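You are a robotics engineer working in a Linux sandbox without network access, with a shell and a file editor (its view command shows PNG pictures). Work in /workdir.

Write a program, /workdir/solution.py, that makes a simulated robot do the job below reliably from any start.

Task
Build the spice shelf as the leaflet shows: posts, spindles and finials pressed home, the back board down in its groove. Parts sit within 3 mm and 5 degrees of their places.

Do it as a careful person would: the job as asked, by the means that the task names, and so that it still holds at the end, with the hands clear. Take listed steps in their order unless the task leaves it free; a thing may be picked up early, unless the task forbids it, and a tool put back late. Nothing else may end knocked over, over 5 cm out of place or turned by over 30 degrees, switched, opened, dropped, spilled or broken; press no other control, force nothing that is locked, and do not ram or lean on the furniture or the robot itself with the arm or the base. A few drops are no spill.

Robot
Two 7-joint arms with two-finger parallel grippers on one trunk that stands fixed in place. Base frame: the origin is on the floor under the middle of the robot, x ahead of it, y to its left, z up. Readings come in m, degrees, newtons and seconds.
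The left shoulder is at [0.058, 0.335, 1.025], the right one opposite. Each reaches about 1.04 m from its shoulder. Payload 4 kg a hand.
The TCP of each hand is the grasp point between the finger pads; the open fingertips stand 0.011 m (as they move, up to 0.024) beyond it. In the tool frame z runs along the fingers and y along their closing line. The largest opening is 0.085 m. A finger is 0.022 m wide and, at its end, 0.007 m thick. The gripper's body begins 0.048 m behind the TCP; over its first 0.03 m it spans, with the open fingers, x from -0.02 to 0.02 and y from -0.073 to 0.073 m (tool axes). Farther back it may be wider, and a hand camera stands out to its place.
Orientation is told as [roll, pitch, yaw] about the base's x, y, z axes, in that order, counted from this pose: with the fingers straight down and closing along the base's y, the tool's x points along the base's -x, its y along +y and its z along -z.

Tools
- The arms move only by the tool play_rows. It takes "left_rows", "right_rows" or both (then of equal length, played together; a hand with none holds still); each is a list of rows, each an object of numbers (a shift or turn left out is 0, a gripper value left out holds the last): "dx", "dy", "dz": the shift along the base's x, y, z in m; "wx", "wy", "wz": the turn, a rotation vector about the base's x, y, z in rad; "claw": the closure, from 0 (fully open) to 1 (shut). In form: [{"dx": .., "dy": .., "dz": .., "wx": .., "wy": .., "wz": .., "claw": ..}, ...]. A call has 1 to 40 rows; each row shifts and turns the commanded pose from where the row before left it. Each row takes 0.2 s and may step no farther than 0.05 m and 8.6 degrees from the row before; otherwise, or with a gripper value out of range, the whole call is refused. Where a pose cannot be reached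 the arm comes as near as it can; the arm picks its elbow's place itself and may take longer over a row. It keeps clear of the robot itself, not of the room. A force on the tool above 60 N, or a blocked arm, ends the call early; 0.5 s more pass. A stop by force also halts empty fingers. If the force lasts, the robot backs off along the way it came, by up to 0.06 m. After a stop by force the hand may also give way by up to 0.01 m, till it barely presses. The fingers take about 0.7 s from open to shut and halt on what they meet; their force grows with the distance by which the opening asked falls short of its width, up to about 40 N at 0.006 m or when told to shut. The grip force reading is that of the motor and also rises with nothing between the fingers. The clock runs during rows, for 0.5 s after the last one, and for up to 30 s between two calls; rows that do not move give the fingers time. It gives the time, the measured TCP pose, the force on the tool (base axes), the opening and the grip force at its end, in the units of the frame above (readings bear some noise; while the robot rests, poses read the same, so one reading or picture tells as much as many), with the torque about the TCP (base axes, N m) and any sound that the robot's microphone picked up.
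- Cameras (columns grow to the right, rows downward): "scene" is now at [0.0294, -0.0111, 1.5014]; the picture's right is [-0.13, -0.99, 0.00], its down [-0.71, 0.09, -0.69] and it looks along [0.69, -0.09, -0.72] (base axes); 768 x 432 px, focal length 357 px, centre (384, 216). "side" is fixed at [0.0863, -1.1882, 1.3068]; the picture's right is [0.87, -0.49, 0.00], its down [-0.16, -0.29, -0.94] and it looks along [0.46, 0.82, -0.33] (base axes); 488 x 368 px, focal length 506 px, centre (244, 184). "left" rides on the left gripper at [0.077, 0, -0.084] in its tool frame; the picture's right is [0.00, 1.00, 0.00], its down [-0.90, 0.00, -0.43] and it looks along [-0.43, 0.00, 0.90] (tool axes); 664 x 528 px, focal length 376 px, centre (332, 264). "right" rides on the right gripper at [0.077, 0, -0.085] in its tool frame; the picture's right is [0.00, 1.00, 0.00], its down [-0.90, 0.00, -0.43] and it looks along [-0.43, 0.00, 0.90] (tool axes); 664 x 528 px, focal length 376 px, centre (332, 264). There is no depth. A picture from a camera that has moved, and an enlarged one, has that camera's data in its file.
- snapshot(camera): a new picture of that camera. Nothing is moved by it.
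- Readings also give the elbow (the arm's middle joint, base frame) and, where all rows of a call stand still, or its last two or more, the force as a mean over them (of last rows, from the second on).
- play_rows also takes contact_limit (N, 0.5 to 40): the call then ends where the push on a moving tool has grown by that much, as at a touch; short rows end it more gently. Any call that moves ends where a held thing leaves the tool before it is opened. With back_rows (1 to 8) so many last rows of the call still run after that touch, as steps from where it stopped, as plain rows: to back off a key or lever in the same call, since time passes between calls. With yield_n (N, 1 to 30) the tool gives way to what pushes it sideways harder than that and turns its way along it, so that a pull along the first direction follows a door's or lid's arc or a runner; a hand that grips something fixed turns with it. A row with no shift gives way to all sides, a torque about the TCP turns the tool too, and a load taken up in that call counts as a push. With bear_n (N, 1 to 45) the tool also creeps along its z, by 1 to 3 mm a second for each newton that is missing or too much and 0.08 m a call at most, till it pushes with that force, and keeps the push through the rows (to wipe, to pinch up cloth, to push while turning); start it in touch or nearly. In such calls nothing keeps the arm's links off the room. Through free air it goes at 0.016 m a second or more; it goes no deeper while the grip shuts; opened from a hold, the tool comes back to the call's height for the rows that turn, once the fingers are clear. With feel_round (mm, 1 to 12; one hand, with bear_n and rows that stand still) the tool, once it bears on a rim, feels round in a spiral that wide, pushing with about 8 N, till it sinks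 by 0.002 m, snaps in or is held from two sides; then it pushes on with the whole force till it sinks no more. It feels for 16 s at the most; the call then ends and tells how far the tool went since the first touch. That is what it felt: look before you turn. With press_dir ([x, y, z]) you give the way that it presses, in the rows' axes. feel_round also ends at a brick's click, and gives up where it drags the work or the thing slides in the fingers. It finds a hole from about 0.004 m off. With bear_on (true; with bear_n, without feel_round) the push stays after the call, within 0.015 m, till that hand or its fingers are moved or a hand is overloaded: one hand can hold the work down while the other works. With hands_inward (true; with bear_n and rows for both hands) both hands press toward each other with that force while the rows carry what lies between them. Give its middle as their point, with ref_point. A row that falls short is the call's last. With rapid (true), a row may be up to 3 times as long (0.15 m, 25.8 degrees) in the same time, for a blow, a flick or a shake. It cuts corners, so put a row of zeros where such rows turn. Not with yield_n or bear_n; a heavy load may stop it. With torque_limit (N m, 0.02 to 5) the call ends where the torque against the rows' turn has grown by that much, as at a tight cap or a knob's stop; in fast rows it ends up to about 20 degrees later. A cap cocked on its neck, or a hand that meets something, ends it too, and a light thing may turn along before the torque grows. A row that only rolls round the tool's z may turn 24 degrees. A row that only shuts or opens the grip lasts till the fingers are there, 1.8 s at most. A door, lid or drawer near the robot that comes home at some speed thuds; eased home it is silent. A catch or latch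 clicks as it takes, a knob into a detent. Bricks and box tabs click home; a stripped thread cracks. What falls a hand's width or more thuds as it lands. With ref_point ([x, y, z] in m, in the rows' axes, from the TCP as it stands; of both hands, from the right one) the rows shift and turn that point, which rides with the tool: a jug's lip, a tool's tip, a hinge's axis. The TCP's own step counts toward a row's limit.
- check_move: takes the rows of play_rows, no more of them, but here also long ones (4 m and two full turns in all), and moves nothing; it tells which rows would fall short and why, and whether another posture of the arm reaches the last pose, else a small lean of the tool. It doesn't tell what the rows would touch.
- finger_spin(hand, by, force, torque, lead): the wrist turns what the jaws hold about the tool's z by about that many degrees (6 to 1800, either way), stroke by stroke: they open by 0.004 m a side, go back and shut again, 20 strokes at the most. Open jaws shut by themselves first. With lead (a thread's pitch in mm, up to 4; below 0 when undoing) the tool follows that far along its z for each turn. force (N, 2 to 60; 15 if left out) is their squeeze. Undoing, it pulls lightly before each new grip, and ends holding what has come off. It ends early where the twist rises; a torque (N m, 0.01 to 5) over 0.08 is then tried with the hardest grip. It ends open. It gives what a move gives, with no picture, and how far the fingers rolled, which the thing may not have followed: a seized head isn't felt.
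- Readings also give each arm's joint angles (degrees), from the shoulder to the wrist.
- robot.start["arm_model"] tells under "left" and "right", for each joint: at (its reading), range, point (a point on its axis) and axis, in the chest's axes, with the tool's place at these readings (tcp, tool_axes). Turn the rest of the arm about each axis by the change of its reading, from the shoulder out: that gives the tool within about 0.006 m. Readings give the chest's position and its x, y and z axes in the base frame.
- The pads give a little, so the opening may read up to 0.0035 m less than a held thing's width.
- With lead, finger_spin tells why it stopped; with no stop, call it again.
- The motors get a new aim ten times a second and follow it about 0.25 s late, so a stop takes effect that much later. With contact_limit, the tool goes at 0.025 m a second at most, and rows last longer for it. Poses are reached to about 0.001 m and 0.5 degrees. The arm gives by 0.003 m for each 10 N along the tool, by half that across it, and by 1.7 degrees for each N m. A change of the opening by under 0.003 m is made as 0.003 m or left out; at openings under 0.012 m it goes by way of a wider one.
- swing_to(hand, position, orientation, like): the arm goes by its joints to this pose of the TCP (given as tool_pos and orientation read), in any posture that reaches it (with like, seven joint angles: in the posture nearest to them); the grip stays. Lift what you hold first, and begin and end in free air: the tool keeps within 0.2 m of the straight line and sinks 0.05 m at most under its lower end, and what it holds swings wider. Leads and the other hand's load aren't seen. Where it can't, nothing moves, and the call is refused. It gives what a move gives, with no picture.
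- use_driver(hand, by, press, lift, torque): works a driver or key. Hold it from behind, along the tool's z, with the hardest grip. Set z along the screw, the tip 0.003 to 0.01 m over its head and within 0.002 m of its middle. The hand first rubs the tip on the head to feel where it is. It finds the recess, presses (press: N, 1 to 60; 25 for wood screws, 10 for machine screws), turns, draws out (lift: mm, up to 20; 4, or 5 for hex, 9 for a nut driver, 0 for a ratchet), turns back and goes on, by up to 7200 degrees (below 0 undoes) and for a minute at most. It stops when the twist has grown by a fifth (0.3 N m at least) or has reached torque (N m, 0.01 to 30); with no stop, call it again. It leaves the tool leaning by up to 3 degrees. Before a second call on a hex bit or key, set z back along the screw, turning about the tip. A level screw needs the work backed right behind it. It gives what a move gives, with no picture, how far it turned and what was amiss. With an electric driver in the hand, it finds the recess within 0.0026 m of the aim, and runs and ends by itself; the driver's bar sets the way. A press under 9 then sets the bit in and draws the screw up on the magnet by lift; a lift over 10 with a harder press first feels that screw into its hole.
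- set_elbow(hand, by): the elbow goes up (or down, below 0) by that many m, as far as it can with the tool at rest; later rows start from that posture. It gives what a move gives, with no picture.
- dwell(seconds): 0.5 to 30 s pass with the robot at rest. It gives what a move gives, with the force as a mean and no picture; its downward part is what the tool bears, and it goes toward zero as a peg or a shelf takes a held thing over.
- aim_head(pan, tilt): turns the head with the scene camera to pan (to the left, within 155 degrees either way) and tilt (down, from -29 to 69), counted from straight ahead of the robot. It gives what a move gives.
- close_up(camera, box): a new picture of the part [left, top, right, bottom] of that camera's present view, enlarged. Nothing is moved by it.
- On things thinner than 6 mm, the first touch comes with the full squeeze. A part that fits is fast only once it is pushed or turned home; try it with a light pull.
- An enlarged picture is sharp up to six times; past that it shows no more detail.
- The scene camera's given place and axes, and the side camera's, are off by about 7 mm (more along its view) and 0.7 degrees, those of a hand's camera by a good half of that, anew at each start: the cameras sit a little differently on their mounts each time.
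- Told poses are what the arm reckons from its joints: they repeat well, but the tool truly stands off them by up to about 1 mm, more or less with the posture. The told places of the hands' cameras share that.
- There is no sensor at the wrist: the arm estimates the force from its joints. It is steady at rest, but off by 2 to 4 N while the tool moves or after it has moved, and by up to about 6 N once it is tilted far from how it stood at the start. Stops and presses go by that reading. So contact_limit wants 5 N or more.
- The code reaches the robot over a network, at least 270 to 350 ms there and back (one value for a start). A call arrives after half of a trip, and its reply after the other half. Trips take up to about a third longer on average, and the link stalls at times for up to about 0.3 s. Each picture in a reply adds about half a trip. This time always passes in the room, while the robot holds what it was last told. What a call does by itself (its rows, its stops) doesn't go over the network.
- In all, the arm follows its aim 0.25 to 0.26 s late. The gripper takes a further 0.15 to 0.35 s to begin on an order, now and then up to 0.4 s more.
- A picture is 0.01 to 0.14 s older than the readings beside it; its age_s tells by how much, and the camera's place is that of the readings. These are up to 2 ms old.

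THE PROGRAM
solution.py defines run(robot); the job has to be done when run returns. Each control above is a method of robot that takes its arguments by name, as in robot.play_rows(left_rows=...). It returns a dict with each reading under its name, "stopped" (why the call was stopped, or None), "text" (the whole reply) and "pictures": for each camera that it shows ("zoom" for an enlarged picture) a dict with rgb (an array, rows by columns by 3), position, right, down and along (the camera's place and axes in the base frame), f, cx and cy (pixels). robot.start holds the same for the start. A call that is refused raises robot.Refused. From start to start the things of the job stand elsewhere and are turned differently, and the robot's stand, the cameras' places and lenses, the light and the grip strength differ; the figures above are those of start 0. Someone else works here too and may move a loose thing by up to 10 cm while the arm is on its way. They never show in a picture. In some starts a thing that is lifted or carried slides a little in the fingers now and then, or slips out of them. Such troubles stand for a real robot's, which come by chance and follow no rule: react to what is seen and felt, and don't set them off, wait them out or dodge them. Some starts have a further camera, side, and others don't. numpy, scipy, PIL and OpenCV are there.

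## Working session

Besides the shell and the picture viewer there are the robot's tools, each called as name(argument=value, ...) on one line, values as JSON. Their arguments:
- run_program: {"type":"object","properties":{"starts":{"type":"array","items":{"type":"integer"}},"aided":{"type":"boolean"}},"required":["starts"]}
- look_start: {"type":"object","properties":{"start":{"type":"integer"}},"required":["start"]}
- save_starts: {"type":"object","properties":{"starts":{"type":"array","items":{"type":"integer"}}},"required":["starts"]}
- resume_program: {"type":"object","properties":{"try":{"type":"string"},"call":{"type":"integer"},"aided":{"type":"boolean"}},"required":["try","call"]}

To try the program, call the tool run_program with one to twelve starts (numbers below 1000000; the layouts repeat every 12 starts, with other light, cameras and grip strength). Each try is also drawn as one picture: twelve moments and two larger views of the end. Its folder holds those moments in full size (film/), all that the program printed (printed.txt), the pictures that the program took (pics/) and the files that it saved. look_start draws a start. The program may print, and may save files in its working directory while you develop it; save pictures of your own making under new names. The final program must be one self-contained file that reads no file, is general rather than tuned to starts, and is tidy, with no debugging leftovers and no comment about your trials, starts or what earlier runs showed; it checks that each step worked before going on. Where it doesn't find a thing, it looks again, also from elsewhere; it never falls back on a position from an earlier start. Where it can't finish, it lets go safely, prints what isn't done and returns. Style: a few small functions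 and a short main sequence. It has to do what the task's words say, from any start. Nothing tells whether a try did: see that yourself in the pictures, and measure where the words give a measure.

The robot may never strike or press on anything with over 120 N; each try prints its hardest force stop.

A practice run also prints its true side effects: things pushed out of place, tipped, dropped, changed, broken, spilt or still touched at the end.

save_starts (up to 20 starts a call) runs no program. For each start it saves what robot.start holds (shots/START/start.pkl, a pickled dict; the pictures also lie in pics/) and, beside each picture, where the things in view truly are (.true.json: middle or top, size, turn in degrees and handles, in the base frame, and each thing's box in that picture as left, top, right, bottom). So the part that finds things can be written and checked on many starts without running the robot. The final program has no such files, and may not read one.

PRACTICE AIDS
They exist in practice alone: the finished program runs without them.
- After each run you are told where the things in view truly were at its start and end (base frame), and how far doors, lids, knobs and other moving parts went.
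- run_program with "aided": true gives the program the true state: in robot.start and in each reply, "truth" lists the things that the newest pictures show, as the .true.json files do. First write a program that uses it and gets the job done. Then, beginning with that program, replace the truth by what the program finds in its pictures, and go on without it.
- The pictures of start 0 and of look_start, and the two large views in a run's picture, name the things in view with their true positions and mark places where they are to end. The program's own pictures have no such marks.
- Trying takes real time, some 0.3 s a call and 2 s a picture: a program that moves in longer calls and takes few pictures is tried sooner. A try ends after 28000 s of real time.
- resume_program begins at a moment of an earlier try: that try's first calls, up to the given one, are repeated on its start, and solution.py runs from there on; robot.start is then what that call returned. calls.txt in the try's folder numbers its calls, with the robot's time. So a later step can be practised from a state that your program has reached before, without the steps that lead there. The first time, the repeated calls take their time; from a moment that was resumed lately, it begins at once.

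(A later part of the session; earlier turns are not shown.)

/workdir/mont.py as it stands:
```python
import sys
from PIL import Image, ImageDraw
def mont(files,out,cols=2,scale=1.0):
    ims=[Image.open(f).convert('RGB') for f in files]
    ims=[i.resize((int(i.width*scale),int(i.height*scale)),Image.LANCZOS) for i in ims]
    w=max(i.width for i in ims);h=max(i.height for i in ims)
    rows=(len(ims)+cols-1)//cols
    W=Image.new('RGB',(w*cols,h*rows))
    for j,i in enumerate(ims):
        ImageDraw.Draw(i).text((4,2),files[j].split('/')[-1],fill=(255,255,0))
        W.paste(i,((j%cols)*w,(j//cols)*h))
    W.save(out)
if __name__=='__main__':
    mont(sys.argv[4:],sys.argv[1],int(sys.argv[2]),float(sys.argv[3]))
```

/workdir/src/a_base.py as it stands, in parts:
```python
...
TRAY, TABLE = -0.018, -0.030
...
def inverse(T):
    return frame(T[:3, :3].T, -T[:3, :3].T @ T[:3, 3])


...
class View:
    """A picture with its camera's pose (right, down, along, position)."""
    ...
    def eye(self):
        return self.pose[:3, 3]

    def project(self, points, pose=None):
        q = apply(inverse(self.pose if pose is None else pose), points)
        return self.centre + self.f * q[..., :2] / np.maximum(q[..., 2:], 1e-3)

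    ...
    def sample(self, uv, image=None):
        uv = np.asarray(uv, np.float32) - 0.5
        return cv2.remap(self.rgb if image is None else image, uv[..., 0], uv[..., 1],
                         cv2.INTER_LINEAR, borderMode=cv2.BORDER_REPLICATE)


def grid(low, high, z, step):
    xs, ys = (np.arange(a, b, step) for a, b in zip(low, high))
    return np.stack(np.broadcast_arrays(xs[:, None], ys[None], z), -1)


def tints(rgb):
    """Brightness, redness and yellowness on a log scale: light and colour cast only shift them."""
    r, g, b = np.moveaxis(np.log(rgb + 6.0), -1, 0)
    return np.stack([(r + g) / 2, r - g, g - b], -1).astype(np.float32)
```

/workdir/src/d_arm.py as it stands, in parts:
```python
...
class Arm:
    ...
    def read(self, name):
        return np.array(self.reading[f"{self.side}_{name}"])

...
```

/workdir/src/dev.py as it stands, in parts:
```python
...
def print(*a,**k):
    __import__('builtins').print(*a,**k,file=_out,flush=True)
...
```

run_program(starts=[0,1,2,3,4,5,6,7,8,9,10,11], aided=true)

```text
start 0: the program ran to its end; ended at 42 s after 18 calls; force stops 0; side effects: none; picture: runs/009_start0/film.png
truly, at the start (base frame, m): gallery rail middle [0.605, -0.13, 0.77], turned -90.0 degrees; arched back board middle [0.825, -0.13, 0.796], turned -90.0 degrees; turned spindle middle [0.675, 0.24, 0.786], turned -90.0 degrees; turned spindle middle [0.675, 0.194, 0.786], turned -90.0 degrees; turned spindle middle [0.675, 0.148, 0.786], turned -90.0 degrees; turned spindle middle [0.675, 0.102, 0.786], turned -90.0 degrees; turned spindle middle [0.75, 0.217, 0.786], turned -90.0 degrees; turned spindle middle [0.75, 0.171, 0.786], turned -90.0 degrees; turned spindle middle [0.75, 0.125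, 0.786], turned -90.0 degrees; corner post middle [0.77, -0.358, 0.762], turned 177.0 degrees; brass finial middle [0.685, -0.37, 0.763], turned -143.0 degrees; corner post middle [0.825, -0.482, 0.762], turned -111.0 degrees; brass finial middle [0.511, -0.237, 0.75], turned 35.0 degrees; lettered mug middle [0.44, 0.895, 0.978], turned -38.0 degrees; water bottle middle [0.581, 0.914, 1.046], turned 20.0 degrees; water bottle cap middle [0.581, 0.914, 1.168], turned 20.0 degrees
truly, at the end (base frame, m): gallery rail middle [0.605, -0.13, 0.77], turned -90.0 degrees; arched back board middle [0.825, -0.13, 0.796], turned -90.0 degrees; turned spindle middle [0.675, 0.24, 0.786], turned -90.0 degrees; turned spindle middle [0.675, 0.194, 0.786], turned -90.0 degrees; turned spindle middle [0.675, 0.148, 0.786], turned -90.0 degrees; turned spindle middle [0.675, 0.102, 0.786], turned -90.0 degrees; turned spindle middle [0.75, 0.217, 0.786], turned -90.0 degrees; turned spindle middle [0.75, 0.171, 0.786], turned -90.0 degrees; turned spindle middle [0.75, 0.125, 0.786], turned -90.0 degrees; corner post middle [0.77, -0.358, 0.762], turned 177.0 degrees; brass finial middle [0.685, -0.37, 0.763], turned -143.0 degrees; corner post middle [0.825, -0.482, 0.762], turned -111.0 degrees; brass finial middle [0.511, -0.237, 0.75], turned 35.0 degrees; oak shelf board middle [0.715, -0.13, 0.761], turned -90.0 degrees; shelf kit board middle [0.715, -0.13, 0.756], turned -90.0 degrees; spice shelf leaflet middle [1.002, -0.103, 0.873], turned -98.0 degrees

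start 1: the program ran to its end; ended at 42 s after 18 calls; force stops 0; side effects: none; picture: runs/009_start1/film.png
truly, at the start (base frame, m): gallery rail middle [0.605, -0.03, 0.77], turned -90.0 degrees; arched back board middle [0.825, -0.03, 0.796], turned -90.0 degrees; turned spindle middle [0.675, 0.34, 0.786], turned -90.0 degrees; turned spindle middle [0.675, 0.294, 0.786], turned -90.0 degrees; turned spindle middle [0.675, 0.248, 0.786], turned -90.0 degrees; turned spindle middle [0.675, 0.202, 0.786], turned -90.0 degrees; turned spindle middle [0.75, 0.317, 0.786], turned -90.0 degrees; turned spindle middle [0.75, 0.271, 0.786], turned -90.0 degrees; turned spindle middle [0.75, 0.225, 0.786], turned -90.0 degrees; corner post middle [0.788, -0.261, 0.762], turned -67.0 degrees; brass finial middle [0.58, -0.295, 0.763], turned -64.0 degrees; corner post middle [0.831, -0.405, 0.762], turned 158.0 degrees; brass finial middle [0.73, -0.253, 0.763], turned 152.0 degrees
truly, at the end (base frame, m): gallery rail middle [0.605, -0.03, 0.77], turned -90.0 degrees; arched back board middle [0.825, -0.03, 0.796], turned -90.0 degrees; turned spindle middle [0.675, 0.34, 0.786], turned -90.0 degrees; turned spindle middle [0.675, 0.294, 0.786], turned -90.0 degrees; turned spindle middle [0.675, 0.248, 0.786], turned -90.0 degrees; turned spindle middle [0.675, 0.202, 0.786], turned -90.0 degrees; turned spindle middle [0.75, 0.317, 0.786], turned -90.0 degrees; turned spindle middle [0.75, 0.271, 0.786], turned -90.0 degrees; turned spindle middle [0.75, 0.225, 0.786], turned -90.0 degrees; corner post middle [0.788, -0.261, 0.762], turned -67.0 degrees; brass finial middle [0.58, -0.295, 0.763], turned -64.0 degrees; corner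 post middle [0.831, -0.405, 0.762], turned 158.0 degrees; brass finial middle [0.73, -0.253, 0.763], turned 152.0 degrees; oak shelf board middle [0.715, -0.03, 0.761], turned -90.0 degrees; shelf kit board middle [0.715, -0.03, 0.756], turned -90.0 degrees

start 2: the program ran to its end; ended at 44 s after 18 calls; force stops 0; side effects: none; picture: runs/009_start2/film.png
truly, at the start (base frame, m): gallery rail middle [0.605, -0.03, 0.77], turned -90.0 degrees; arched back board middle [0.825, -0.03, 0.796], turned -90.0 degrees; turned spindle middle [0.675, 0.34, 0.786], turned -90.0 degrees; turned spindle middle [0.675, 0.294, 0.786], turned -90.0 degrees; turned spindle middle [0.675, 0.248, 0.786], turned -90.0 degrees; turned spindle middle [0.675, 0.202, 0.786], turned -90.0 degrees; turned spindle middle [0.75, 0.317, 0.786], turned -90.0 degrees; turned spindle middle [0.75, 0.271, 0.786], turned -90.0 degrees; turned spindle middle [0.75, 0.225, 0.786], turned -90.0 degrees; corner post middle [0.737, -0.248, 0.762], turned 45.0 degrees; brass finial middle [0.517, -0.315, 0.75], turned -88.0 degrees; corner post middle [0.773, -0.434, 0.762], turned 141.0 degrees; brass finial middle [0.613, -0.292, 0.763], turned -148.0 degrees; lettered mug middle [0.44, 0.995, 0.978], turned -38.0 degrees
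truly, at the end (base frame, m): gallery rail middle [0.605, -0.03, 0.77], turned -90.0 degrees; arched back board middle [0.825, -0.03, 0.796], turned -90.0 degrees; turned spindle middle [0.675, 0.34, 0.786], turned -90.0 degrees; turned spindle middle [0.675, 0.294, 0.786], turned -90.0 degrees; turned spindle middle [0.675, 0.248, 0.786], turned -90.0 degrees; turned spindle middle [0.675, 0.202, 0.786], turned -90.0 degrees; turned spindle middle [0.75, 0.317, 0.786], turned -90.0 degrees; turned spindle middle [0.75, 0.271, 0.786], turned -90.0 degrees; turned spindle middle [0.75, 0.225, 0.786], turned -90.0 degrees; corner post middle [0.737, -0.248, 0.762], turned 45.0 degrees; brass finial middle [0.517, -0.315, 0.75], turned -88.0 degrees; corner post middle [0.773, -0.434, 0.762], turned 141.0 degrees; brass finial middle [0.613, -0.292, 0.763], turned -148.0 degrees; oak shelf board middle [0.715, -0.03, 0.761], turned -90.0 degrees; shelf kit board middle [0.715, -0.03, 0.756], turned -90.0 degrees; spice shelf leaflet middle [0.994, -0.119, 0.873], turned -91.0 degrees

start 3: the program ran to its end; ended at 44 s after 18 calls; force stops 0; side effects: none; picture: runs/009_start3/film.png
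truly, at the start (base frame, m): gallery rail middle [0.605, -0.03, 0.77], turned -90.0 degrees; arched back board middle [0.825, -0.03, 0.796], turned -90.0 degrees; turned spindle middle [0.675, 0.34, 0.786], turned -90.0 degrees; turned spindle middle [0.675, 0.294, 0.786], turned -90.0 degrees; turned spindle middle [0.675, 0.248, 0.786], turned -90.0 degrees; turned spindle middle [0.675, 0.202, 0.786], turned -90.0 degrees; turned spindle middle [0.75, 0.317, 0.786], turned -90.0 degrees; turned spindle middle [0.75, 0.271, 0.786], turned -90.0 degrees; turned spindle middle [0.75, 0.225, 0.786], turned -90.0 degrees; corner post middle [0.773, -0.259, 0.762], turned 31.0 degrees; brass finial middle [0.592, -0.266, 0.763], turned -162.0 degrees; corner post middle [0.788, -0.389, 0.762], turned 91.0 degrees; brass finial middle [0.703, -0.298, 0.763], turned 18.0 degrees; oak shelf board middle [0.715, -0.03, 0.761], turned -90.0 degrees; shelf kit board middle [0.715, -0.03, 0.756], turned -90.0 degrees
truly, at the end (base frame, m): gallery rail middle [0.605, -0.03, 0.77], turned -90.0 degrees; arched back board middle [0.825, -0.03, 0.796], turned -90.0 degrees; turned spindle middle [0.675, 0.34, 0.786], turned -90.0 degrees; turned spindle middle [0.675, 0.294, 0.786], turned -90.0 degrees; turned spindle middle [0.675, 0.248, 0.786], turned -90.0 degrees; turned spindle middle [0.675, 0.202, 0.786], turned -90.0 degrees; turned spindle middle [0.75, 0.317, 0.786], turned -90.0 degrees; turned spindle middle [0.75, 0.271, 0.786], turned -90.0 degrees; turned spindle middle [0.75, 0.225, 0.786], turned -90.0 degrees; corner post middle [0.773, -0.259, 0.762], turned 31.0 degrees; brass finial middle [0.592, -0.266, 0.763], turned -162.0 degrees; corner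 post middle [0.788, -0.389, 0.762], turned 91.0 degrees; brass finial middle [0.703, -0.298, 0.763], turned 18.0 degrees; oak shelf board middle [0.715, -0.03, 0.761], turned -90.0 degrees; shelf kit board middle [0.715, -0.03, 0.756], turned -90.0 degrees; spice shelf leaflet middle [0.99, -0.028, 0.873], turned -93.0 degrees

start 4: the program ran to its end; ended at 44 s after 18 calls; force stops 0; side effects: none; picture: runs/009_start4/film.png
truly, at the start (base frame, m): gallery rail middle [0.605, -0.03, 0.77], turned -90.0 degrees; arched back board middle [0.825, -0.03, 0.796], turned -90.0 degrees; turned spindle middle [0.675, 0.34, 0.786], turned -90.0 degrees; turned spindle middle [0.675, 0.294, 0.786], turned -90.0 degrees; turned spindle middle [0.675, 0.248, 0.786], turned -90.0 degrees; turned spindle middle [0.675, 0.202, 0.786], turned -90.0 degrees; turned spindle middle [0.75, 0.317, 0.786], turned -90.0 degrees; turned spindle middle [0.75, 0.271, 0.786], turned -90.0 degrees; turned spindle middle [0.75, 0.225, 0.786], turned -90.0 degrees; corner post middle [0.842, -0.239, 0.762], turned 142.0 degrees; brass finial middle [0.514, -0.22, 0.75], turned 90.0 degrees; corner post middle [0.785, -0.429, 0.762], turned 4.0 degrees; brass finial middle [0.646, -0.257, 0.763], turned 108.0 degrees
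truly, at the end (base frame, m): gallery rail middle [0.605, -0.03, 0.77], turned -90.0 degrees; arched back board middle [0.825, -0.03, 0.796], turned -90.0 degrees; turned spindle middle [0.675, 0.34, 0.786], turned -90.0 degrees; turned spindle middle [0.675, 0.294, 0.786], turned -90.0 degrees; turned spindle middle [0.675, 0.248, 0.786], turned -90.0 degrees; turned spindle middle [0.675, 0.202, 0.786], turned -90.0 degrees; turned spindle middle [0.75, 0.317, 0.786], turned -90.0 degrees; turned spindle middle [0.75, 0.271, 0.786], turned -90.0 degrees; turned spindle middle [0.75, 0.225, 0.786], turned -90.0 degrees; corner post middle [0.842, -0.239, 0.762], turned 142.0 degrees; brass finial middle [0.514, -0.22, 0.75], turned 90.0 degrees; corner post middle [0.785, -0.429, 0.762], turned 4.0 degrees; brass finial middle [0.646, -0.257, 0.763], turned 108.0 degrees; oak shelf board middle [0.715, -0.03, 0.761], turned -90.0 degrees; shelf kit board middle [0.715, -0.03, 0.756], turned -90.0 degrees; spice shelf leaflet middle [1.011, -0.03, 0.873], turned -90.0 degrees

start 5: the program ran to its end; ended at 45 s after 18 calls; force stops 0; side effects: none; picture: runs/009_start5/film.png
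truly, at the start (base frame, m): gallery rail middle [0.52, 0.406, 0.77], turned -45.0 degrees; arched back board middle [0.675, 0.562, 0.796], turned -45.0 degrees; turned spindle middle [0.308, 0.718, 0.786], turned -45.0 degrees; turned spindle middle [0.34, 0.685, 0.786], turned -45.0 degrees; turned spindle middle [0.373, 0.653, 0.786], turned -45.0 degrees; turned spindle middle [0.405, 0.62, 0.786], turned -45.0 degrees; turned spindle middle [0.377, 0.754, 0.786], turned -45.0 degrees; turned spindle middle [0.41, 0.722, 0.786], turned -45.0 degrees; turned spindle middle [0.442, 0.689, 0.786], turned -45.0 degrees; corner post middle [0.856, 0.369, 0.762], turned 122.0 degrees; brass finial middle [0.692, 0.235, 0.763], turned 135.0 degrees; corner post middle [0.905, 0.345, 0.762], turned -154.0 degrees; brass finial middle [0.718, 0.315, 0.763], turned 54.0 degrees; oak shelf board middle [0.598, 0.484, 0.761], turned -45.0 degrees; shelf kit board middle [0.598, 0.484, 0.756], turned -45.0 degrees
truly, at the end (base frame, m): gallery rail middle [0.52, 0.406, 0.77], turned -45.0 degrees; arched back board middle [0.675, 0.562, 0.796], turned -45.0 degrees; turned spindle middle [0.308, 0.718, 0.786], turned -45.0 degrees; turned spindle middle [0.34, 0.685, 0.786], turned -45.0 degrees; turned spindle middle [0.373, 0.653, 0.786], turned -45.0 degrees; turned spindle middle [0.405, 0.62, 0.786], turned -45.0 degrees; turned spindle middle [0.377, 0.754, 0.786], turned -45.0 degrees; turned spindle middle [0.41, 0.722, 0.786], turned -45.0 degrees; turned spindle middle [0.442, 0.689, 0.786], turned -45.0 degrees; corner post middle [0.856, 0.369, 0.762], turned 122.0 degrees; brass finial middle [0.692, 0.235, 0.763], turned 135.0 degrees; corner post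 middle [0.905, 0.345, 0.762], turned -154.0 degrees; brass finial middle [0.718, 0.315, 0.763], turned 54.0 degrees; oak shelf board middle [0.598, 0.484, 0.761], turned -45.0 degrees; shelf kit board middle [0.598, 0.484, 0.756], turned -45.0 degrees; spice shelf leaflet middle [0.876, 0.624, 0.873], turned -52.0 degrees

start 6: the program ran to its end; ended at 45 s after 18 calls; force stops 0; side effects: none; picture: runs/009_start6/film.png
truly, at the start (base frame, m): gallery rail middle [0.605, 0.02, 0.77], turned -90.0 degrees; arched back board middle [0.825, 0.02, 0.796], turned -90.0 degrees; turned spindle middle [0.675, 0.39, 0.786], turned -90.0 degrees; turned spindle middle [0.675, 0.344, 0.786], turned -90.0 degrees; turned spindle middle [0.675, 0.298, 0.786], turned -90.0 degrees; turned spindle middle [0.675, 0.252, 0.786], turned -90.0 degrees; turned spindle middle [0.75, 0.367, 0.786], turned -90.0 degrees; turned spindle middle [0.75, 0.321, 0.786], turned -90.0 degrees; turned spindle middle [0.75, 0.275, 0.786], turned -90.0 degrees; corner post middle [0.84, -0.182, 0.762], turned -32.0 degrees; brass finial middle [0.584, -0.2, 0.763], turned -177.0 degrees; corner post middle [0.761, -0.362, 0.762], turned 52.0 degrees; brass finial middle [0.622, -0.21, 0.763], turned 71.0 degrees
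truly, at the end (base frame, m): gallery rail middle [0.605, 0.02, 0.77], turned -90.0 degrees; arched back board middle [0.825, 0.02, 0.796], turned -90.0 degrees; turned spindle middle [0.675, 0.39, 0.786], turned -90.0 degrees; turned spindle middle [0.675, 0.344, 0.786], turned -90.0 degrees; turned spindle middle [0.675, 0.298, 0.786], turned -90.0 degrees; turned spindle middle [0.675, 0.252, 0.786], turned -90.0 degrees; turned spindle middle [0.75, 0.367, 0.786], turned -90.0 degrees; turned spindle middle [0.75, 0.321, 0.786], turned -90.0 degrees; turned spindle middle [0.75, 0.275, 0.786], turned -90.0 degrees; corner post middle [0.84, -0.182, 0.762], turned -32.0 degrees; brass finial middle [0.584, -0.2, 0.763], turned -177.0 degrees; corner post middle [0.761, -0.362, 0.762], turned 52.0 degrees; brass finial middle [0.622, -0.21, 0.763], turned 71.0 degrees; oak shelf board middle [0.715, 0.02, 0.761], turned -90.0 degrees; shelf kit board middle [0.715, 0.02, 0.756], turned -90.0 degrees; spice shelf leaflet middle [1.006, -0.009, 0.873], turned -90.0 degrees

start 7: the program ran to its end; ended at 44 s after 18 calls; force stops 0; side effects: none; picture: runs/009_start7/film.png
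truly, at the start (base frame, m): gallery rail middle [0.52, 0.406, 0.77], turned -45.0 degrees; arched back board middle [0.675, 0.562, 0.796], turned -45.0 degrees; turned spindle middle [0.308, 0.718, 0.786], turned -45.0 degrees; turned spindle middle [0.34, 0.685, 0.786], turned -45.0 degrees; turned spindle middle [0.373, 0.653, 0.786], turned -45.0 degrees; turned spindle middle [0.405, 0.62, 0.786], turned -45.0 degrees; turned spindle middle [0.377, 0.754, 0.786], turned -45.0 degrees; turned spindle middle [0.41, 0.722, 0.786], turned -45.0 degrees; turned spindle middle [0.442, 0.689, 0.786], turned -45.0 degrees; corner post middle [0.845, 0.38, 0.762], turned -149.0 degrees; brass finial middle [0.695, 0.269, 0.763], turned 133.0 degrees; corner post middle [0.926, 0.263, 0.762], turned -149.0 degrees; brass finial middle [0.691, 0.21, 0.763], turned -1.0 degrees; oak shelf board middle [0.598, 0.484, 0.761], turned -45.0 degrees; shelf kit board middle [0.598, 0.484, 0.756], turned -45.0 degrees; spice shelf leaflet middle [0.828, 0.658, 0.873], turned -38.0 degrees
truly, at the end (base frame, m): gallery rail middle [0.52, 0.406, 0.77], turned -45.0 degrees; arched back board middle [0.675, 0.562, 0.796], turned -45.0 degrees; turned spindle middle [0.308, 0.718, 0.786], turned -45.0 degrees; turned spindle middle [0.34, 0.685, 0.786], turned -45.0 degrees; turned spindle middle [0.373, 0.653, 0.786], turned -45.0 degrees; turned spindle middle [0.405, 0.62, 0.786], turned -45.0 degrees; turned spindle middle [0.377, 0.754, 0.786], turned -45.0 degrees; turned spindle middle [0.41, 0.722, 0.786], turned -45.0 degrees; turned spindle middle [0.442, 0.689, 0.786], turned -45.0 degrees; corner post middle [0.845, 0.38, 0.762], turned -149.0 degrees; brass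 finial middle [0.695, 0.269, 0.763], turned 133.0 degrees; corner post middle [0.926, 0.263, 0.762], turned -149.0 degrees; brass finial middle [0.691, 0.21, 0.763], turned -1.0 degrees; oak shelf board middle [0.598, 0.484, 0.761], turned -45.0 degrees; shelf kit board middle [0.598, 0.484, 0.756], turned -45.0 degrees; spice shelf leaflet middle [0.828, 0.658, 0.873], turned -38.0 degrees

start 8: the program ran to its end; ended at 44 s after 18 calls; force stops 0; side effects: none; picture: runs/009_start8/film.png
truly, at the start (base frame, m): gallery rail middle [0.605, -0.08, 0.77], turned -90.0 degrees; arched back board middle [0.825, -0.08, 0.796], turned -90.0 degrees; turned spindle middle [0.675, 0.29, 0.786], turned -90.0 degrees; turned spindle middle [0.675, 0.244, 0.786], turned -90.0 degrees; turned spindle middle [0.675, 0.198, 0.786], turned -90.0 degrees; turned spindle middle [0.675, 0.152, 0.786], turned -90.0 degrees; turned spindle middle [0.75, 0.267, 0.786], turned -90.0 degrees; turned spindle middle [0.75, 0.221, 0.786], turned -90.0 degrees; turned spindle middle [0.75, 0.175, 0.786], turned -90.0 degrees; corner post middle [0.84, -0.38, 0.762], turned 162.0 degrees; brass finial middle [0.597, -0.281, 0.763], turned -70.0 degrees; corner post middle [0.807, -0.411, 0.762], turned -127.0 degrees; brass finial middle [0.705, -0.315, 0.763], turned -178.0 degrees; oak shelf board middle [0.715, -0.08, 0.761], turned -90.0 degrees; shelf kit board middle [0.715, -0.08, 0.756], turned -90.0 degrees
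truly, at the end (base frame, m): gallery rail middle [0.605, -0.08, 0.77], turned -90.0 degrees; arched back board middle [0.825, -0.08, 0.796], turned -90.0 degrees; turned spindle middle [0.675, 0.29, 0.786], turned -90.0 degrees; turned spindle middle [0.675, 0.244, 0.786], turned -90.0 degrees; turned spindle middle [0.675, 0.198, 0.786], turned -90.0 degrees; turned spindle middle [0.675, 0.152, 0.786], turned -90.0 degrees; turned spindle middle [0.75, 0.267, 0.786], turned -90.0 degrees; turned spindle middle [0.75, 0.221, 0.786], turned -90.0 degrees; turned spindle middle [0.75, 0.175, 0.786], turned -90.0 degrees; corner post middle [0.84, -0.38, 0.762], turned 162.0 degrees; brass finial middle [0.597, -0.281, 0.763], turned -70.0 degrees; corner post middle [0.807, -0.411, 0.762], turned -127.0 degrees; brass finial middle [0.705, -0.315, 0.763], turned -178.0 degrees; oak shelf board middle [0.715, -0.08, 0.761], turned -90.0 degrees; spice shelf leaflet middle [0.987, -0.188, 0.873], turned -88.0 degrees; shelf kit board middle [0.715, -0.08, 0.756], turned -90.0 degrees

start 9: the program ran to its end; ended at 44 s after 18 calls; force stops 0; side effects: none; picture: runs/009_start9/film.png
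truly, at the start (base frame, m): gallery rail middle [0.605, -0.03, 0.77], turned -90.0 degrees; arched back board middle [0.825, -0.03, 0.796], turned -90.0 degrees; turned spindle middle [0.675, 0.34, 0.786], turned -90.0 degrees; turned spindle middle [0.675, 0.294, 0.786], turned -90.0 degrees; turned spindle middle [0.675, 0.248, 0.786], turned -90.0 degrees; turned spindle middle [0.675, 0.202, 0.786], turned -90.0 degrees; turned spindle middle [0.75, 0.317, 0.786], turned -90.0 degrees; turned spindle middle [0.75, 0.271, 0.786], turned -90.0 degrees; turned spindle middle [0.75, 0.225, 0.786], turned -90.0 degrees; corner post middle [0.815, -0.225, 0.762], turned 169.0 degrees; brass finial middle [0.521, -0.019, 0.75], turned -111.0 degrees; corner post middle [0.782, -0.35, 0.762], turned -146.0 degrees; brass finial middle [0.67, -0.36, 0.763], turned -90.0 degrees; lettered mug middle [0.44, 0.995, 0.978], turned -38.0 degrees; oak shelf board middle [0.715, -0.03, 0.761], turned -90.0 degrees; shelf kit board middle [0.715, -0.03, 0.756], turned -90.0 degrees
truly, at the end (base frame, m): gallery rail middle [0.605, -0.03, 0.77], turned -90.0 degrees; arched back board middle [0.825, -0.03, 0.796], turned -90.0 degrees; turned spindle middle [0.675, 0.34, 0.786], turned -90.0 degrees; turned spindle middle [0.675, 0.294, 0.786], turned -90.0 degrees; turned spindle middle [0.675, 0.248, 0.786], turned -90.0 degrees; turned spindle middle [0.675, 0.202, 0.786], turned -90.0 degrees; turned spindle middle [0.75, 0.317, 0.786], turned -90.0 degrees; turned spindle middle [0.75, 0.271, 0.786], turned -90.0 degrees; turned spindle middle [0.75, 0.225, 0.786], turned -90.0 degrees; corner post middle [0.815, -0.225, 0.762], turned 169.0 degrees; brass finial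 middle [0.521, -0.019, 0.75], turned -111.0 degrees; corner post middle [0.782, -0.35, 0.762], turned -146.0 degrees; brass finial middle [0.67, -0.36, 0.763], turned -90.0 degrees; oak shelf board middle [0.715, -0.03, 0.761], turned -90.0 degrees; shelf kit board middle [0.715, -0.03, 0.756], turned -90.0 degrees; spice shelf leaflet middle [0.995, 0.03, 0.873], turned -85.0 degrees

start 10: the program ran to its end; ended at 44 s after 18 calls; force stops 0; side effects: none; picture: runs/009_start10/film.png
truly, at the start (base frame, m): gallery rail middle [0.605, -0.03, 0.77], turned -90.0 degrees; arched back board middle [0.825, -0.03, 0.796], turned -90.0 degrees; turned spindle middle [0.675, 0.34, 0.786], turned -90.0 degrees; turned spindle middle [0.675, 0.294, 0.786], turned -90.0 degrees; turned spindle middle [0.675, 0.248, 0.786], turned -90.0 degrees; turned spindle middle [0.675, 0.202, 0.786], turned -90.0 degrees; turned spindle middle [0.75, 0.317, 0.786], turned -90.0 degrees; turned spindle middle [0.75, 0.271, 0.786], turned -90.0 degrees; turned spindle middle [0.75, 0.225, 0.786], turned -90.0 degrees; corner post middle [0.739, -0.259, 0.762], turned 30.0 degrees; brass finial middle [0.576, -0.281, 0.763], turned 103.0 degrees; corner post middle [0.814, -0.345, 0.762], turned 154.0 degrees; brass finial middle [0.633, -0.299, 0.763], turned -27.0 degrees; lettered mug middle [0.44, 0.995, 0.978], turned -38.0 degrees; water bottle middle [0.581, 1.014, 1.046], turned 20.0 degrees
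truly, at the end (base frame, m): gallery rail middle [0.605, -0.03, 0.77], turned -90.0 degrees; arched back board middle [0.825, -0.03, 0.796], turned -90.0 degrees; turned spindle middle [0.675, 0.34, 0.786], turned -90.0 degrees; turned spindle middle [0.675, 0.294, 0.786], turned -90.0 degrees; turned spindle middle [0.675, 0.248, 0.786], turned -90.0 degrees; turned spindle middle [0.675, 0.202, 0.786], turned -90.0 degrees; turned spindle middle [0.75, 0.317, 0.786], turned -90.0 degrees; turned spindle middle [0.75, 0.271, 0.786], turned -90.0 degrees; turned spindle middle [0.75, 0.225, 0.786], turned -90.0 degrees; corner post middle [0.739, -0.259, 0.762], turned 30.0 degrees; brass finial middle [0.576, -0.281, 0.763], turned 103.0 degrees; corner post middle [0.814, -0.345, 0.762], turned 154.0 degrees; brass finial middle [0.633, -0.299, 0.763], turned -27.0 degrees; oak shelf board middle [0.715, -0.03, 0.761], turned -90.0 degrees; shelf kit board middle [0.715, -0.03, 0.756], turned -90.0 degrees

start 11: the program ran to its end; ended at 43 s after 18 calls; force stops 0; side effects: none; picture: runs/009_start11/film.png
truly, at the start (base frame, m): gallery rail middle [0.605, -0.03, 0.77], turned -90.0 degrees; arched back board middle [0.825, -0.03, 0.796], turned -90.0 degrees; turned spindle middle [0.675, 0.34, 0.786], turned -90.0 degrees; turned spindle middle [0.675, 0.294, 0.786], turned -90.0 degrees; turned spindle middle [0.675, 0.248, 0.786], turned -90.0 degrees; turned spindle middle [0.675, 0.202, 0.786], turned -90.0 degrees; turned spindle middle [0.75, 0.317, 0.786], turned -90.0 degrees; turned spindle middle [0.75, 0.271, 0.786], turned -90.0 degrees; turned spindle middle [0.75, 0.225, 0.786], turned -90.0 degrees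; corner post middle [0.798, -0.221, 0.762], turned -112.0 degrees; brass finial middle [0.597, -0.288, 0.763], turned 7.0 degrees; corner post middle [0.768, -0.416, 0.762], turned 6.0 degrees; brass finial middle [0.619, -0.242, 0.763], turned -147.0 degrees; oak shelf board middle [0.715, -0.03, 0.761], turned -90.0 degrees
truly, at the end (base frame, m): gallery rail middle [0.605, -0.03, 0.77], turned -90.0 degrees; arched back board middle [0.825, -0.03, 0.796], turned -90.0 degrees; turned spindle middle [0.675, 0.34, 0.786], turned -90.0 degrees; turned spindle middle [0.675, 0.294, 0.786], turned -90.0 degrees; turned spindle middle [0.675, 0.248, 0.786], turned -90.0 degrees; turned spindle middle [0.675, 0.202, 0.786], turned -90.0 degrees; turned spindle middle [0.75, 0.317, 0.786], turned -90.0 degrees; turned spindle middle [0.75, 0.271, 0.786], turned -90.0 degrees; turned spindle middle [0.75, 0.225, 0.786], turned -90.0 degrees; corner post middle [0.798, -0.221, 0.762], turned -112.0 degrees; brass finial middle [0.597, -0.288, 0.763], turned 7.0 degrees; corner post middle [0.768, -0.416, 0.762], turned 6.0 degrees; brass finial middle [0.619, -0.242, 0.763], turned -147.0 degrees; oak shelf board middle [0.715, -0.03, 0.761], turned -90.0 degrees; shelf kit board middle [0.715, -0.03, 0.756], turned -90.0 degrees; spice shelf leaflet middle [1.001, -0.115, 0.873], turned -94.0 degrees
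```

```bash
cd /workdir; for d in $(ls -d runs/* | tail -12); do echo $d; grep -E "^(True|False)" $d/log.txt | tail -1 | cut -c1-200; grep -c "out of reach" $d/log.txt; done; ls -ld --time-style=full-iso runs/* | tail -12
```

```text
runs/009_start0
True 6 [ 0.7152 -0.1301  0.7695] [0.     0.     0.0189] [1.1 2.3 3.6] [-0.0323  0.0093 -0.1091] 0.12105847307947658
0
runs/009_start1
True 6 [ 0.7145 -0.0302  0.772 ] [0.     0.     0.0049] [2.7 2.  4.5] [-0.5663  0.0895 -0.0717] 0.19609203152485719
0
runs/009_start10
True 6 [ 0.7142 -0.0296  0.7709] [ 0.      0.     -0.1014] [3.4 3.7 2.7] [ 0.1724  0.1957 -0.2369] 0.20324831613768596
0
runs/009_start11
True 6 [ 0.7152 -0.0293  0.7708] [0.     0.     0.0827] [4.5 2.8 3.9] [-0.0227  0.065  -0.3364] 0.15209374169215018
0
runs/009_start2
True 6 [ 0.7147 -0.03    0.7705] [0.   0.   0.02] [-0.9 -0.3 -4.3] [-0.2911 -0.6397 -0.0648] 0.17404985368101378
0
runs/009_start3
True 6 [ 0.715  -0.0297  0.7713] [0.    0.    0.119] [ 2.8  0.3 -4.6] [ 0.1441 -0.0864 -0.1574] 0.1391441434208509
0
runs/009_start4
True 6 [ 0.7158 -0.0305  0.7704] [0.     0.     0.0205] [0.6 5.5 6.4] [-0.3124  0.176   0.0751] 0.19934576193421824
0
runs/009_start5
True 7 [0.5963 0.4848 0.7724] [ 0.      0.     44.8604] [5.  5.1 1.5] [-0.124   0.0787 -0.0961] 0.16641361950051545
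0
runs/009_start6
True 6 [0.7152 0.0202 0.7704] [ 0.      0.     -0.0596] [-5.3  0.7  3.7] [-0.0354  0.1167 -0.0923] 0.17636743922008002
0
runs/009_start7
True 7 [0.5974 0.4846 0.7686] [ 0.      0.     45.0257] [ 2.3  1.  -2.7] [-0.4684 -0.1647 -0.0343] 0.1562921774035034
0
runs/009_start8
True 6 [ 0.7146 -0.0792  0.7701] [0.     0.     0.2401] [ 0.3 -3.4 -2.9] [ 0.2068  0.2165 -0.1843] 0.14423937141833768
0
runs/009_start9
True 6 [ 0.7139 -0.0295  0.7701] [0.     0.     0.3637] [1.6 1.8 7.8] [ 0.0062 -0.0358  0.0228] 0.18177177117935056
0
drwxr-xr-x 4 agent agent 4096 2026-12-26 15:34:54.557065578 +0000 runs/009_start0
drwxr-xr-x 4 agent agent 4096 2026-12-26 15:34:57.249065692 +0000 runs/009_start1
drwxr-xr-x 4 agent agent 4096 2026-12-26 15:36:00.941068378 +0000 runs/009_start10
drwxr-xr-x 4 agent agent 4096 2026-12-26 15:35:57.025068213 +0000 runs/009_start11
drwxr-xr-x 4 agent agent 4096 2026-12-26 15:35:30.337067088 +0000 runs/009_start2
drwxr-xr-x 4 agent agent 4096 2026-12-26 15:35:28.853067025 +0000 runs/009_start3
drwxr-xr-x 4 agent agent 4096 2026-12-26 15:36:01.669068409 +0000 runs/009_start4
drwxr-xr-x 4 agent agent 4096 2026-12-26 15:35:55.169068135 +0000 runs/009_start5
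drwxr-xr-x 4 agent agent 4096 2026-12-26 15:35:29.689067060 +0000 runs/009_start6
drwxr-xr-x 4 agent agent 4096 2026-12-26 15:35:23.549561420 +0000 runs/009_start7
drwxr-xr-x 4 agent agent 4096 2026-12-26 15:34:56.325065653 +0000 runs/009_start8
drwxr-xr-x 4 agent agent 4096 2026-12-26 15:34:58.401065741 +0000 runs/009_start9
```

```bash
cd /workdir
ls runs/009_start0/pics | grep png; python3 mont.py /tmp/m1.png 4 0.7 $(for i in 0 1 2 3 4 5 6 7 8 9 10 11; do ls runs/009_start$i/pics/*_{left,right}.png | sort | tail -1; done)
```

```text
000_left.png
000_right.png
000_scene.png
000_side.png
005_scene.png
006_zoom.png
007_zoom.png
009_right.png
012_right.png
015_right.png
017_right.png
020_right.png
022_right.png
023_scene.png
```

View /tmp/m1.png

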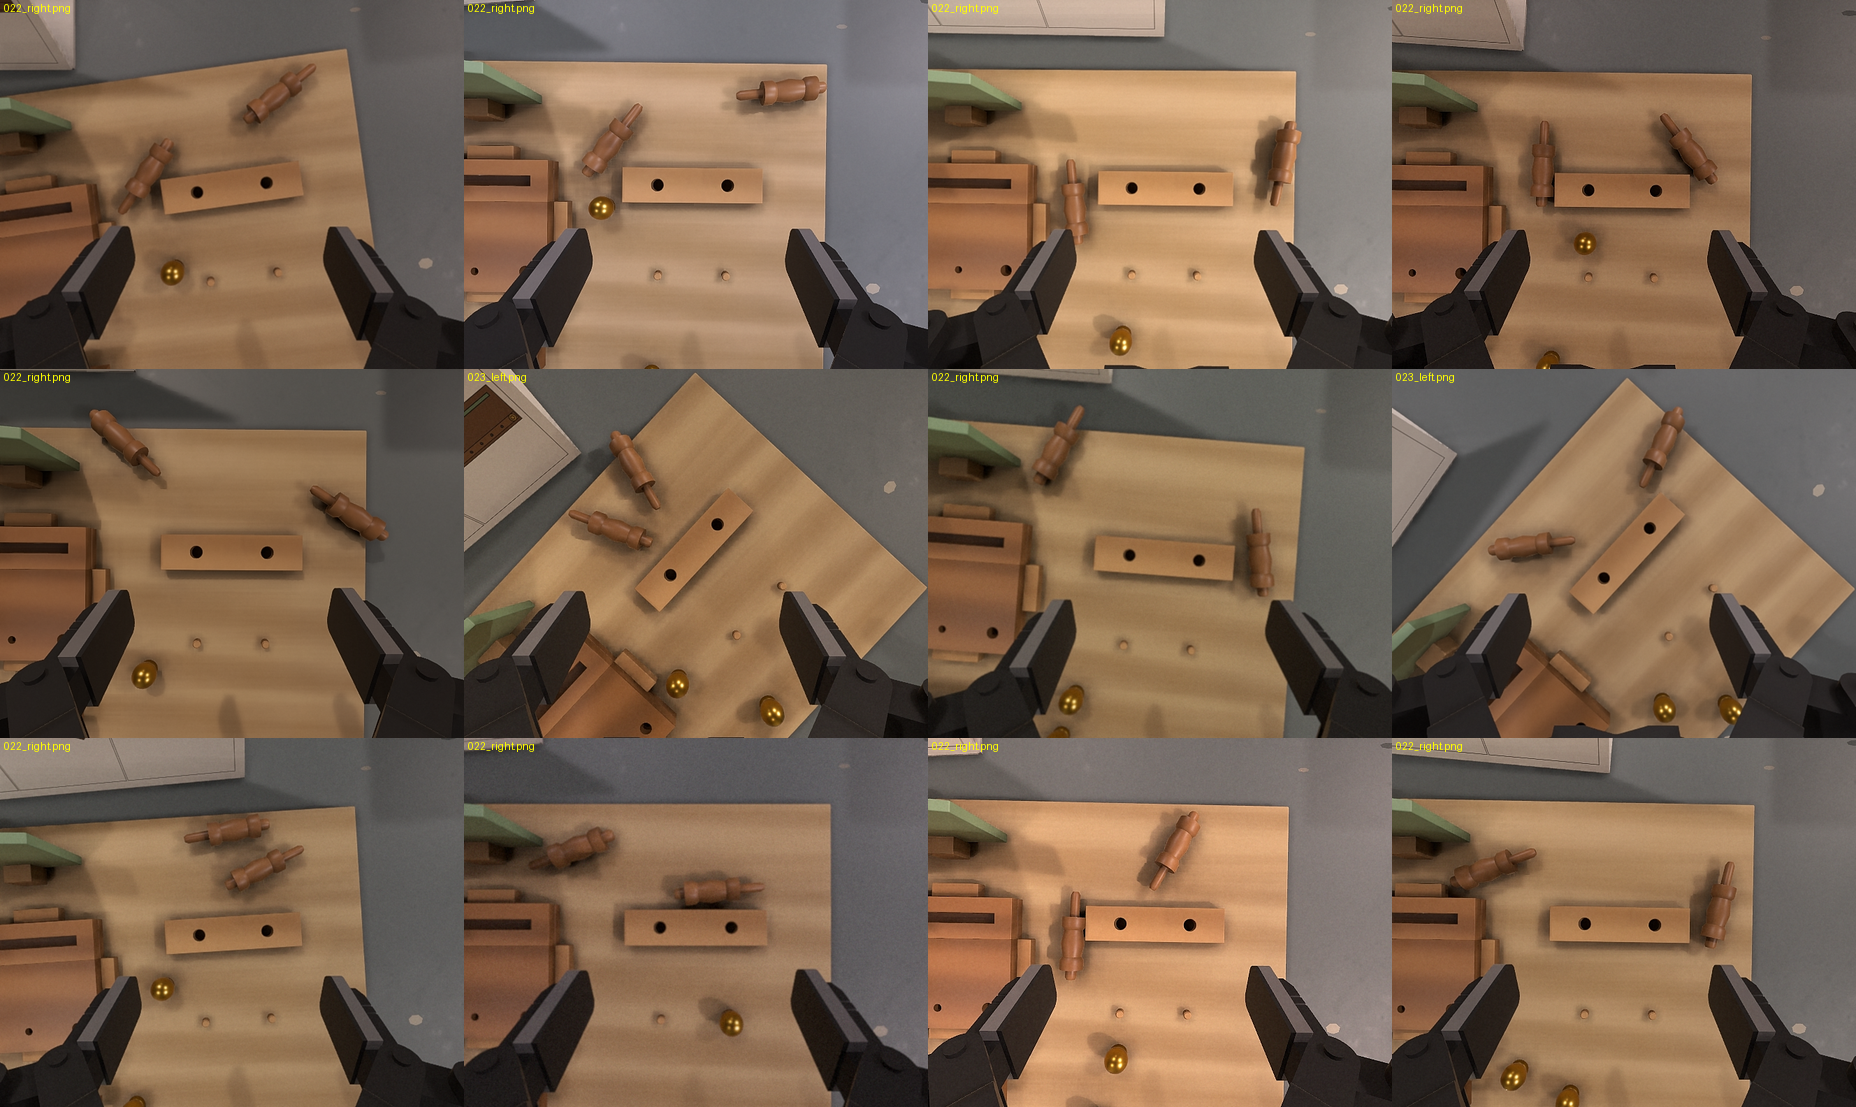

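```bash
cd /workdir && cat > tl.py <<'E'
import pickle,glob,sys
src=''.join(open(f).read() for f in sorted(glob.glob('/workdir/src/[a-z]_*.py')))+open('/workdir/src/dev.py').read()
exec(src)
from PIL import Image
def mkview(d):
    v=View.__new__(View);v.__dict__.update(d);v.rgb=v.rgb.astype(np.float32);return v
def load9(i):
    side,kit,mount,views,T=pickle.load(open(f'/workdir/runs/009_start{i}/views.pkl','rb'))
    out=[]
    for tag,d in views:
        v=mkview(d);v.pose=inverse(kit)@v.told@(np.eye(4) if tag=='scene' else mount);out.append(v)
    return side,kit,mount,out,T
def tile(ims,cols,fn):
    h=max(i.shape[0] for i in ims);w=max(i.shape[1] for i in ims);rows=-(-len(ims)//cols)
    W=np.zeros((h*rows,w*cols,3),np.uint8)
    for k,i in enumerate(ims):
        i=np.clip(i,0,255).astype(np.uint8)
        if i.ndim==2:i=np.dstack([i]*3)
        W[k//cols*h:k//cols*h+i.shape[0],k%cols*w:k%cols*w+i.shape[1]]=i
    Image.fromarray(W).save(fn)
E
cat > /tmp/t.py <<'E'
exec(open('/workdir/tl.py').read())
ims=[]
for i in (0,3,5,9,10,6):
    v=load9(i)[3][-1]
    t=tints(cv2.GaussianBlur(v.rgb,(0,0),1))
    ref=np.median(v.sample(v.project(grid((-.03,-.38),(.0,-.22),TRAY,.003)),t).reshape(-1,3),0);print(ref)
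    d=t-ref
    ims.append(np.dstack([128+d[...,1]*600,128+d[...,2]*400,128+d[...,0]*0]))
tile(ims,3,'/tmp/m1.png')
V=pickle.load(open('/workdir/runs/007_start0/views.pkl','rb'))
print([t for t,p,d in V])
tile([d['rgb'] for t,p,d in V if t in('pre','over','after')],3,'/tmp/m2.png')
E
python3 /tmp/t.py
```

```text
[4.8808 0.2717 0.3308]
[4.8575 0.2974 0.3411]
[4.9581 0.2705 0.3748]
[4.8885 0.2601 0.2856]
[5.1978 0.2979 0.337 ]
[4.9459 0.2331 0.3681]
['pre', 'at', 'shut', 'up', 'over', 'in', 'after', 'pre', 'at', 'shut', 'up', 'over', 'in', 'after', 'pre', 'at', 'shut', 'up', 'over', 'in', 'after']
```

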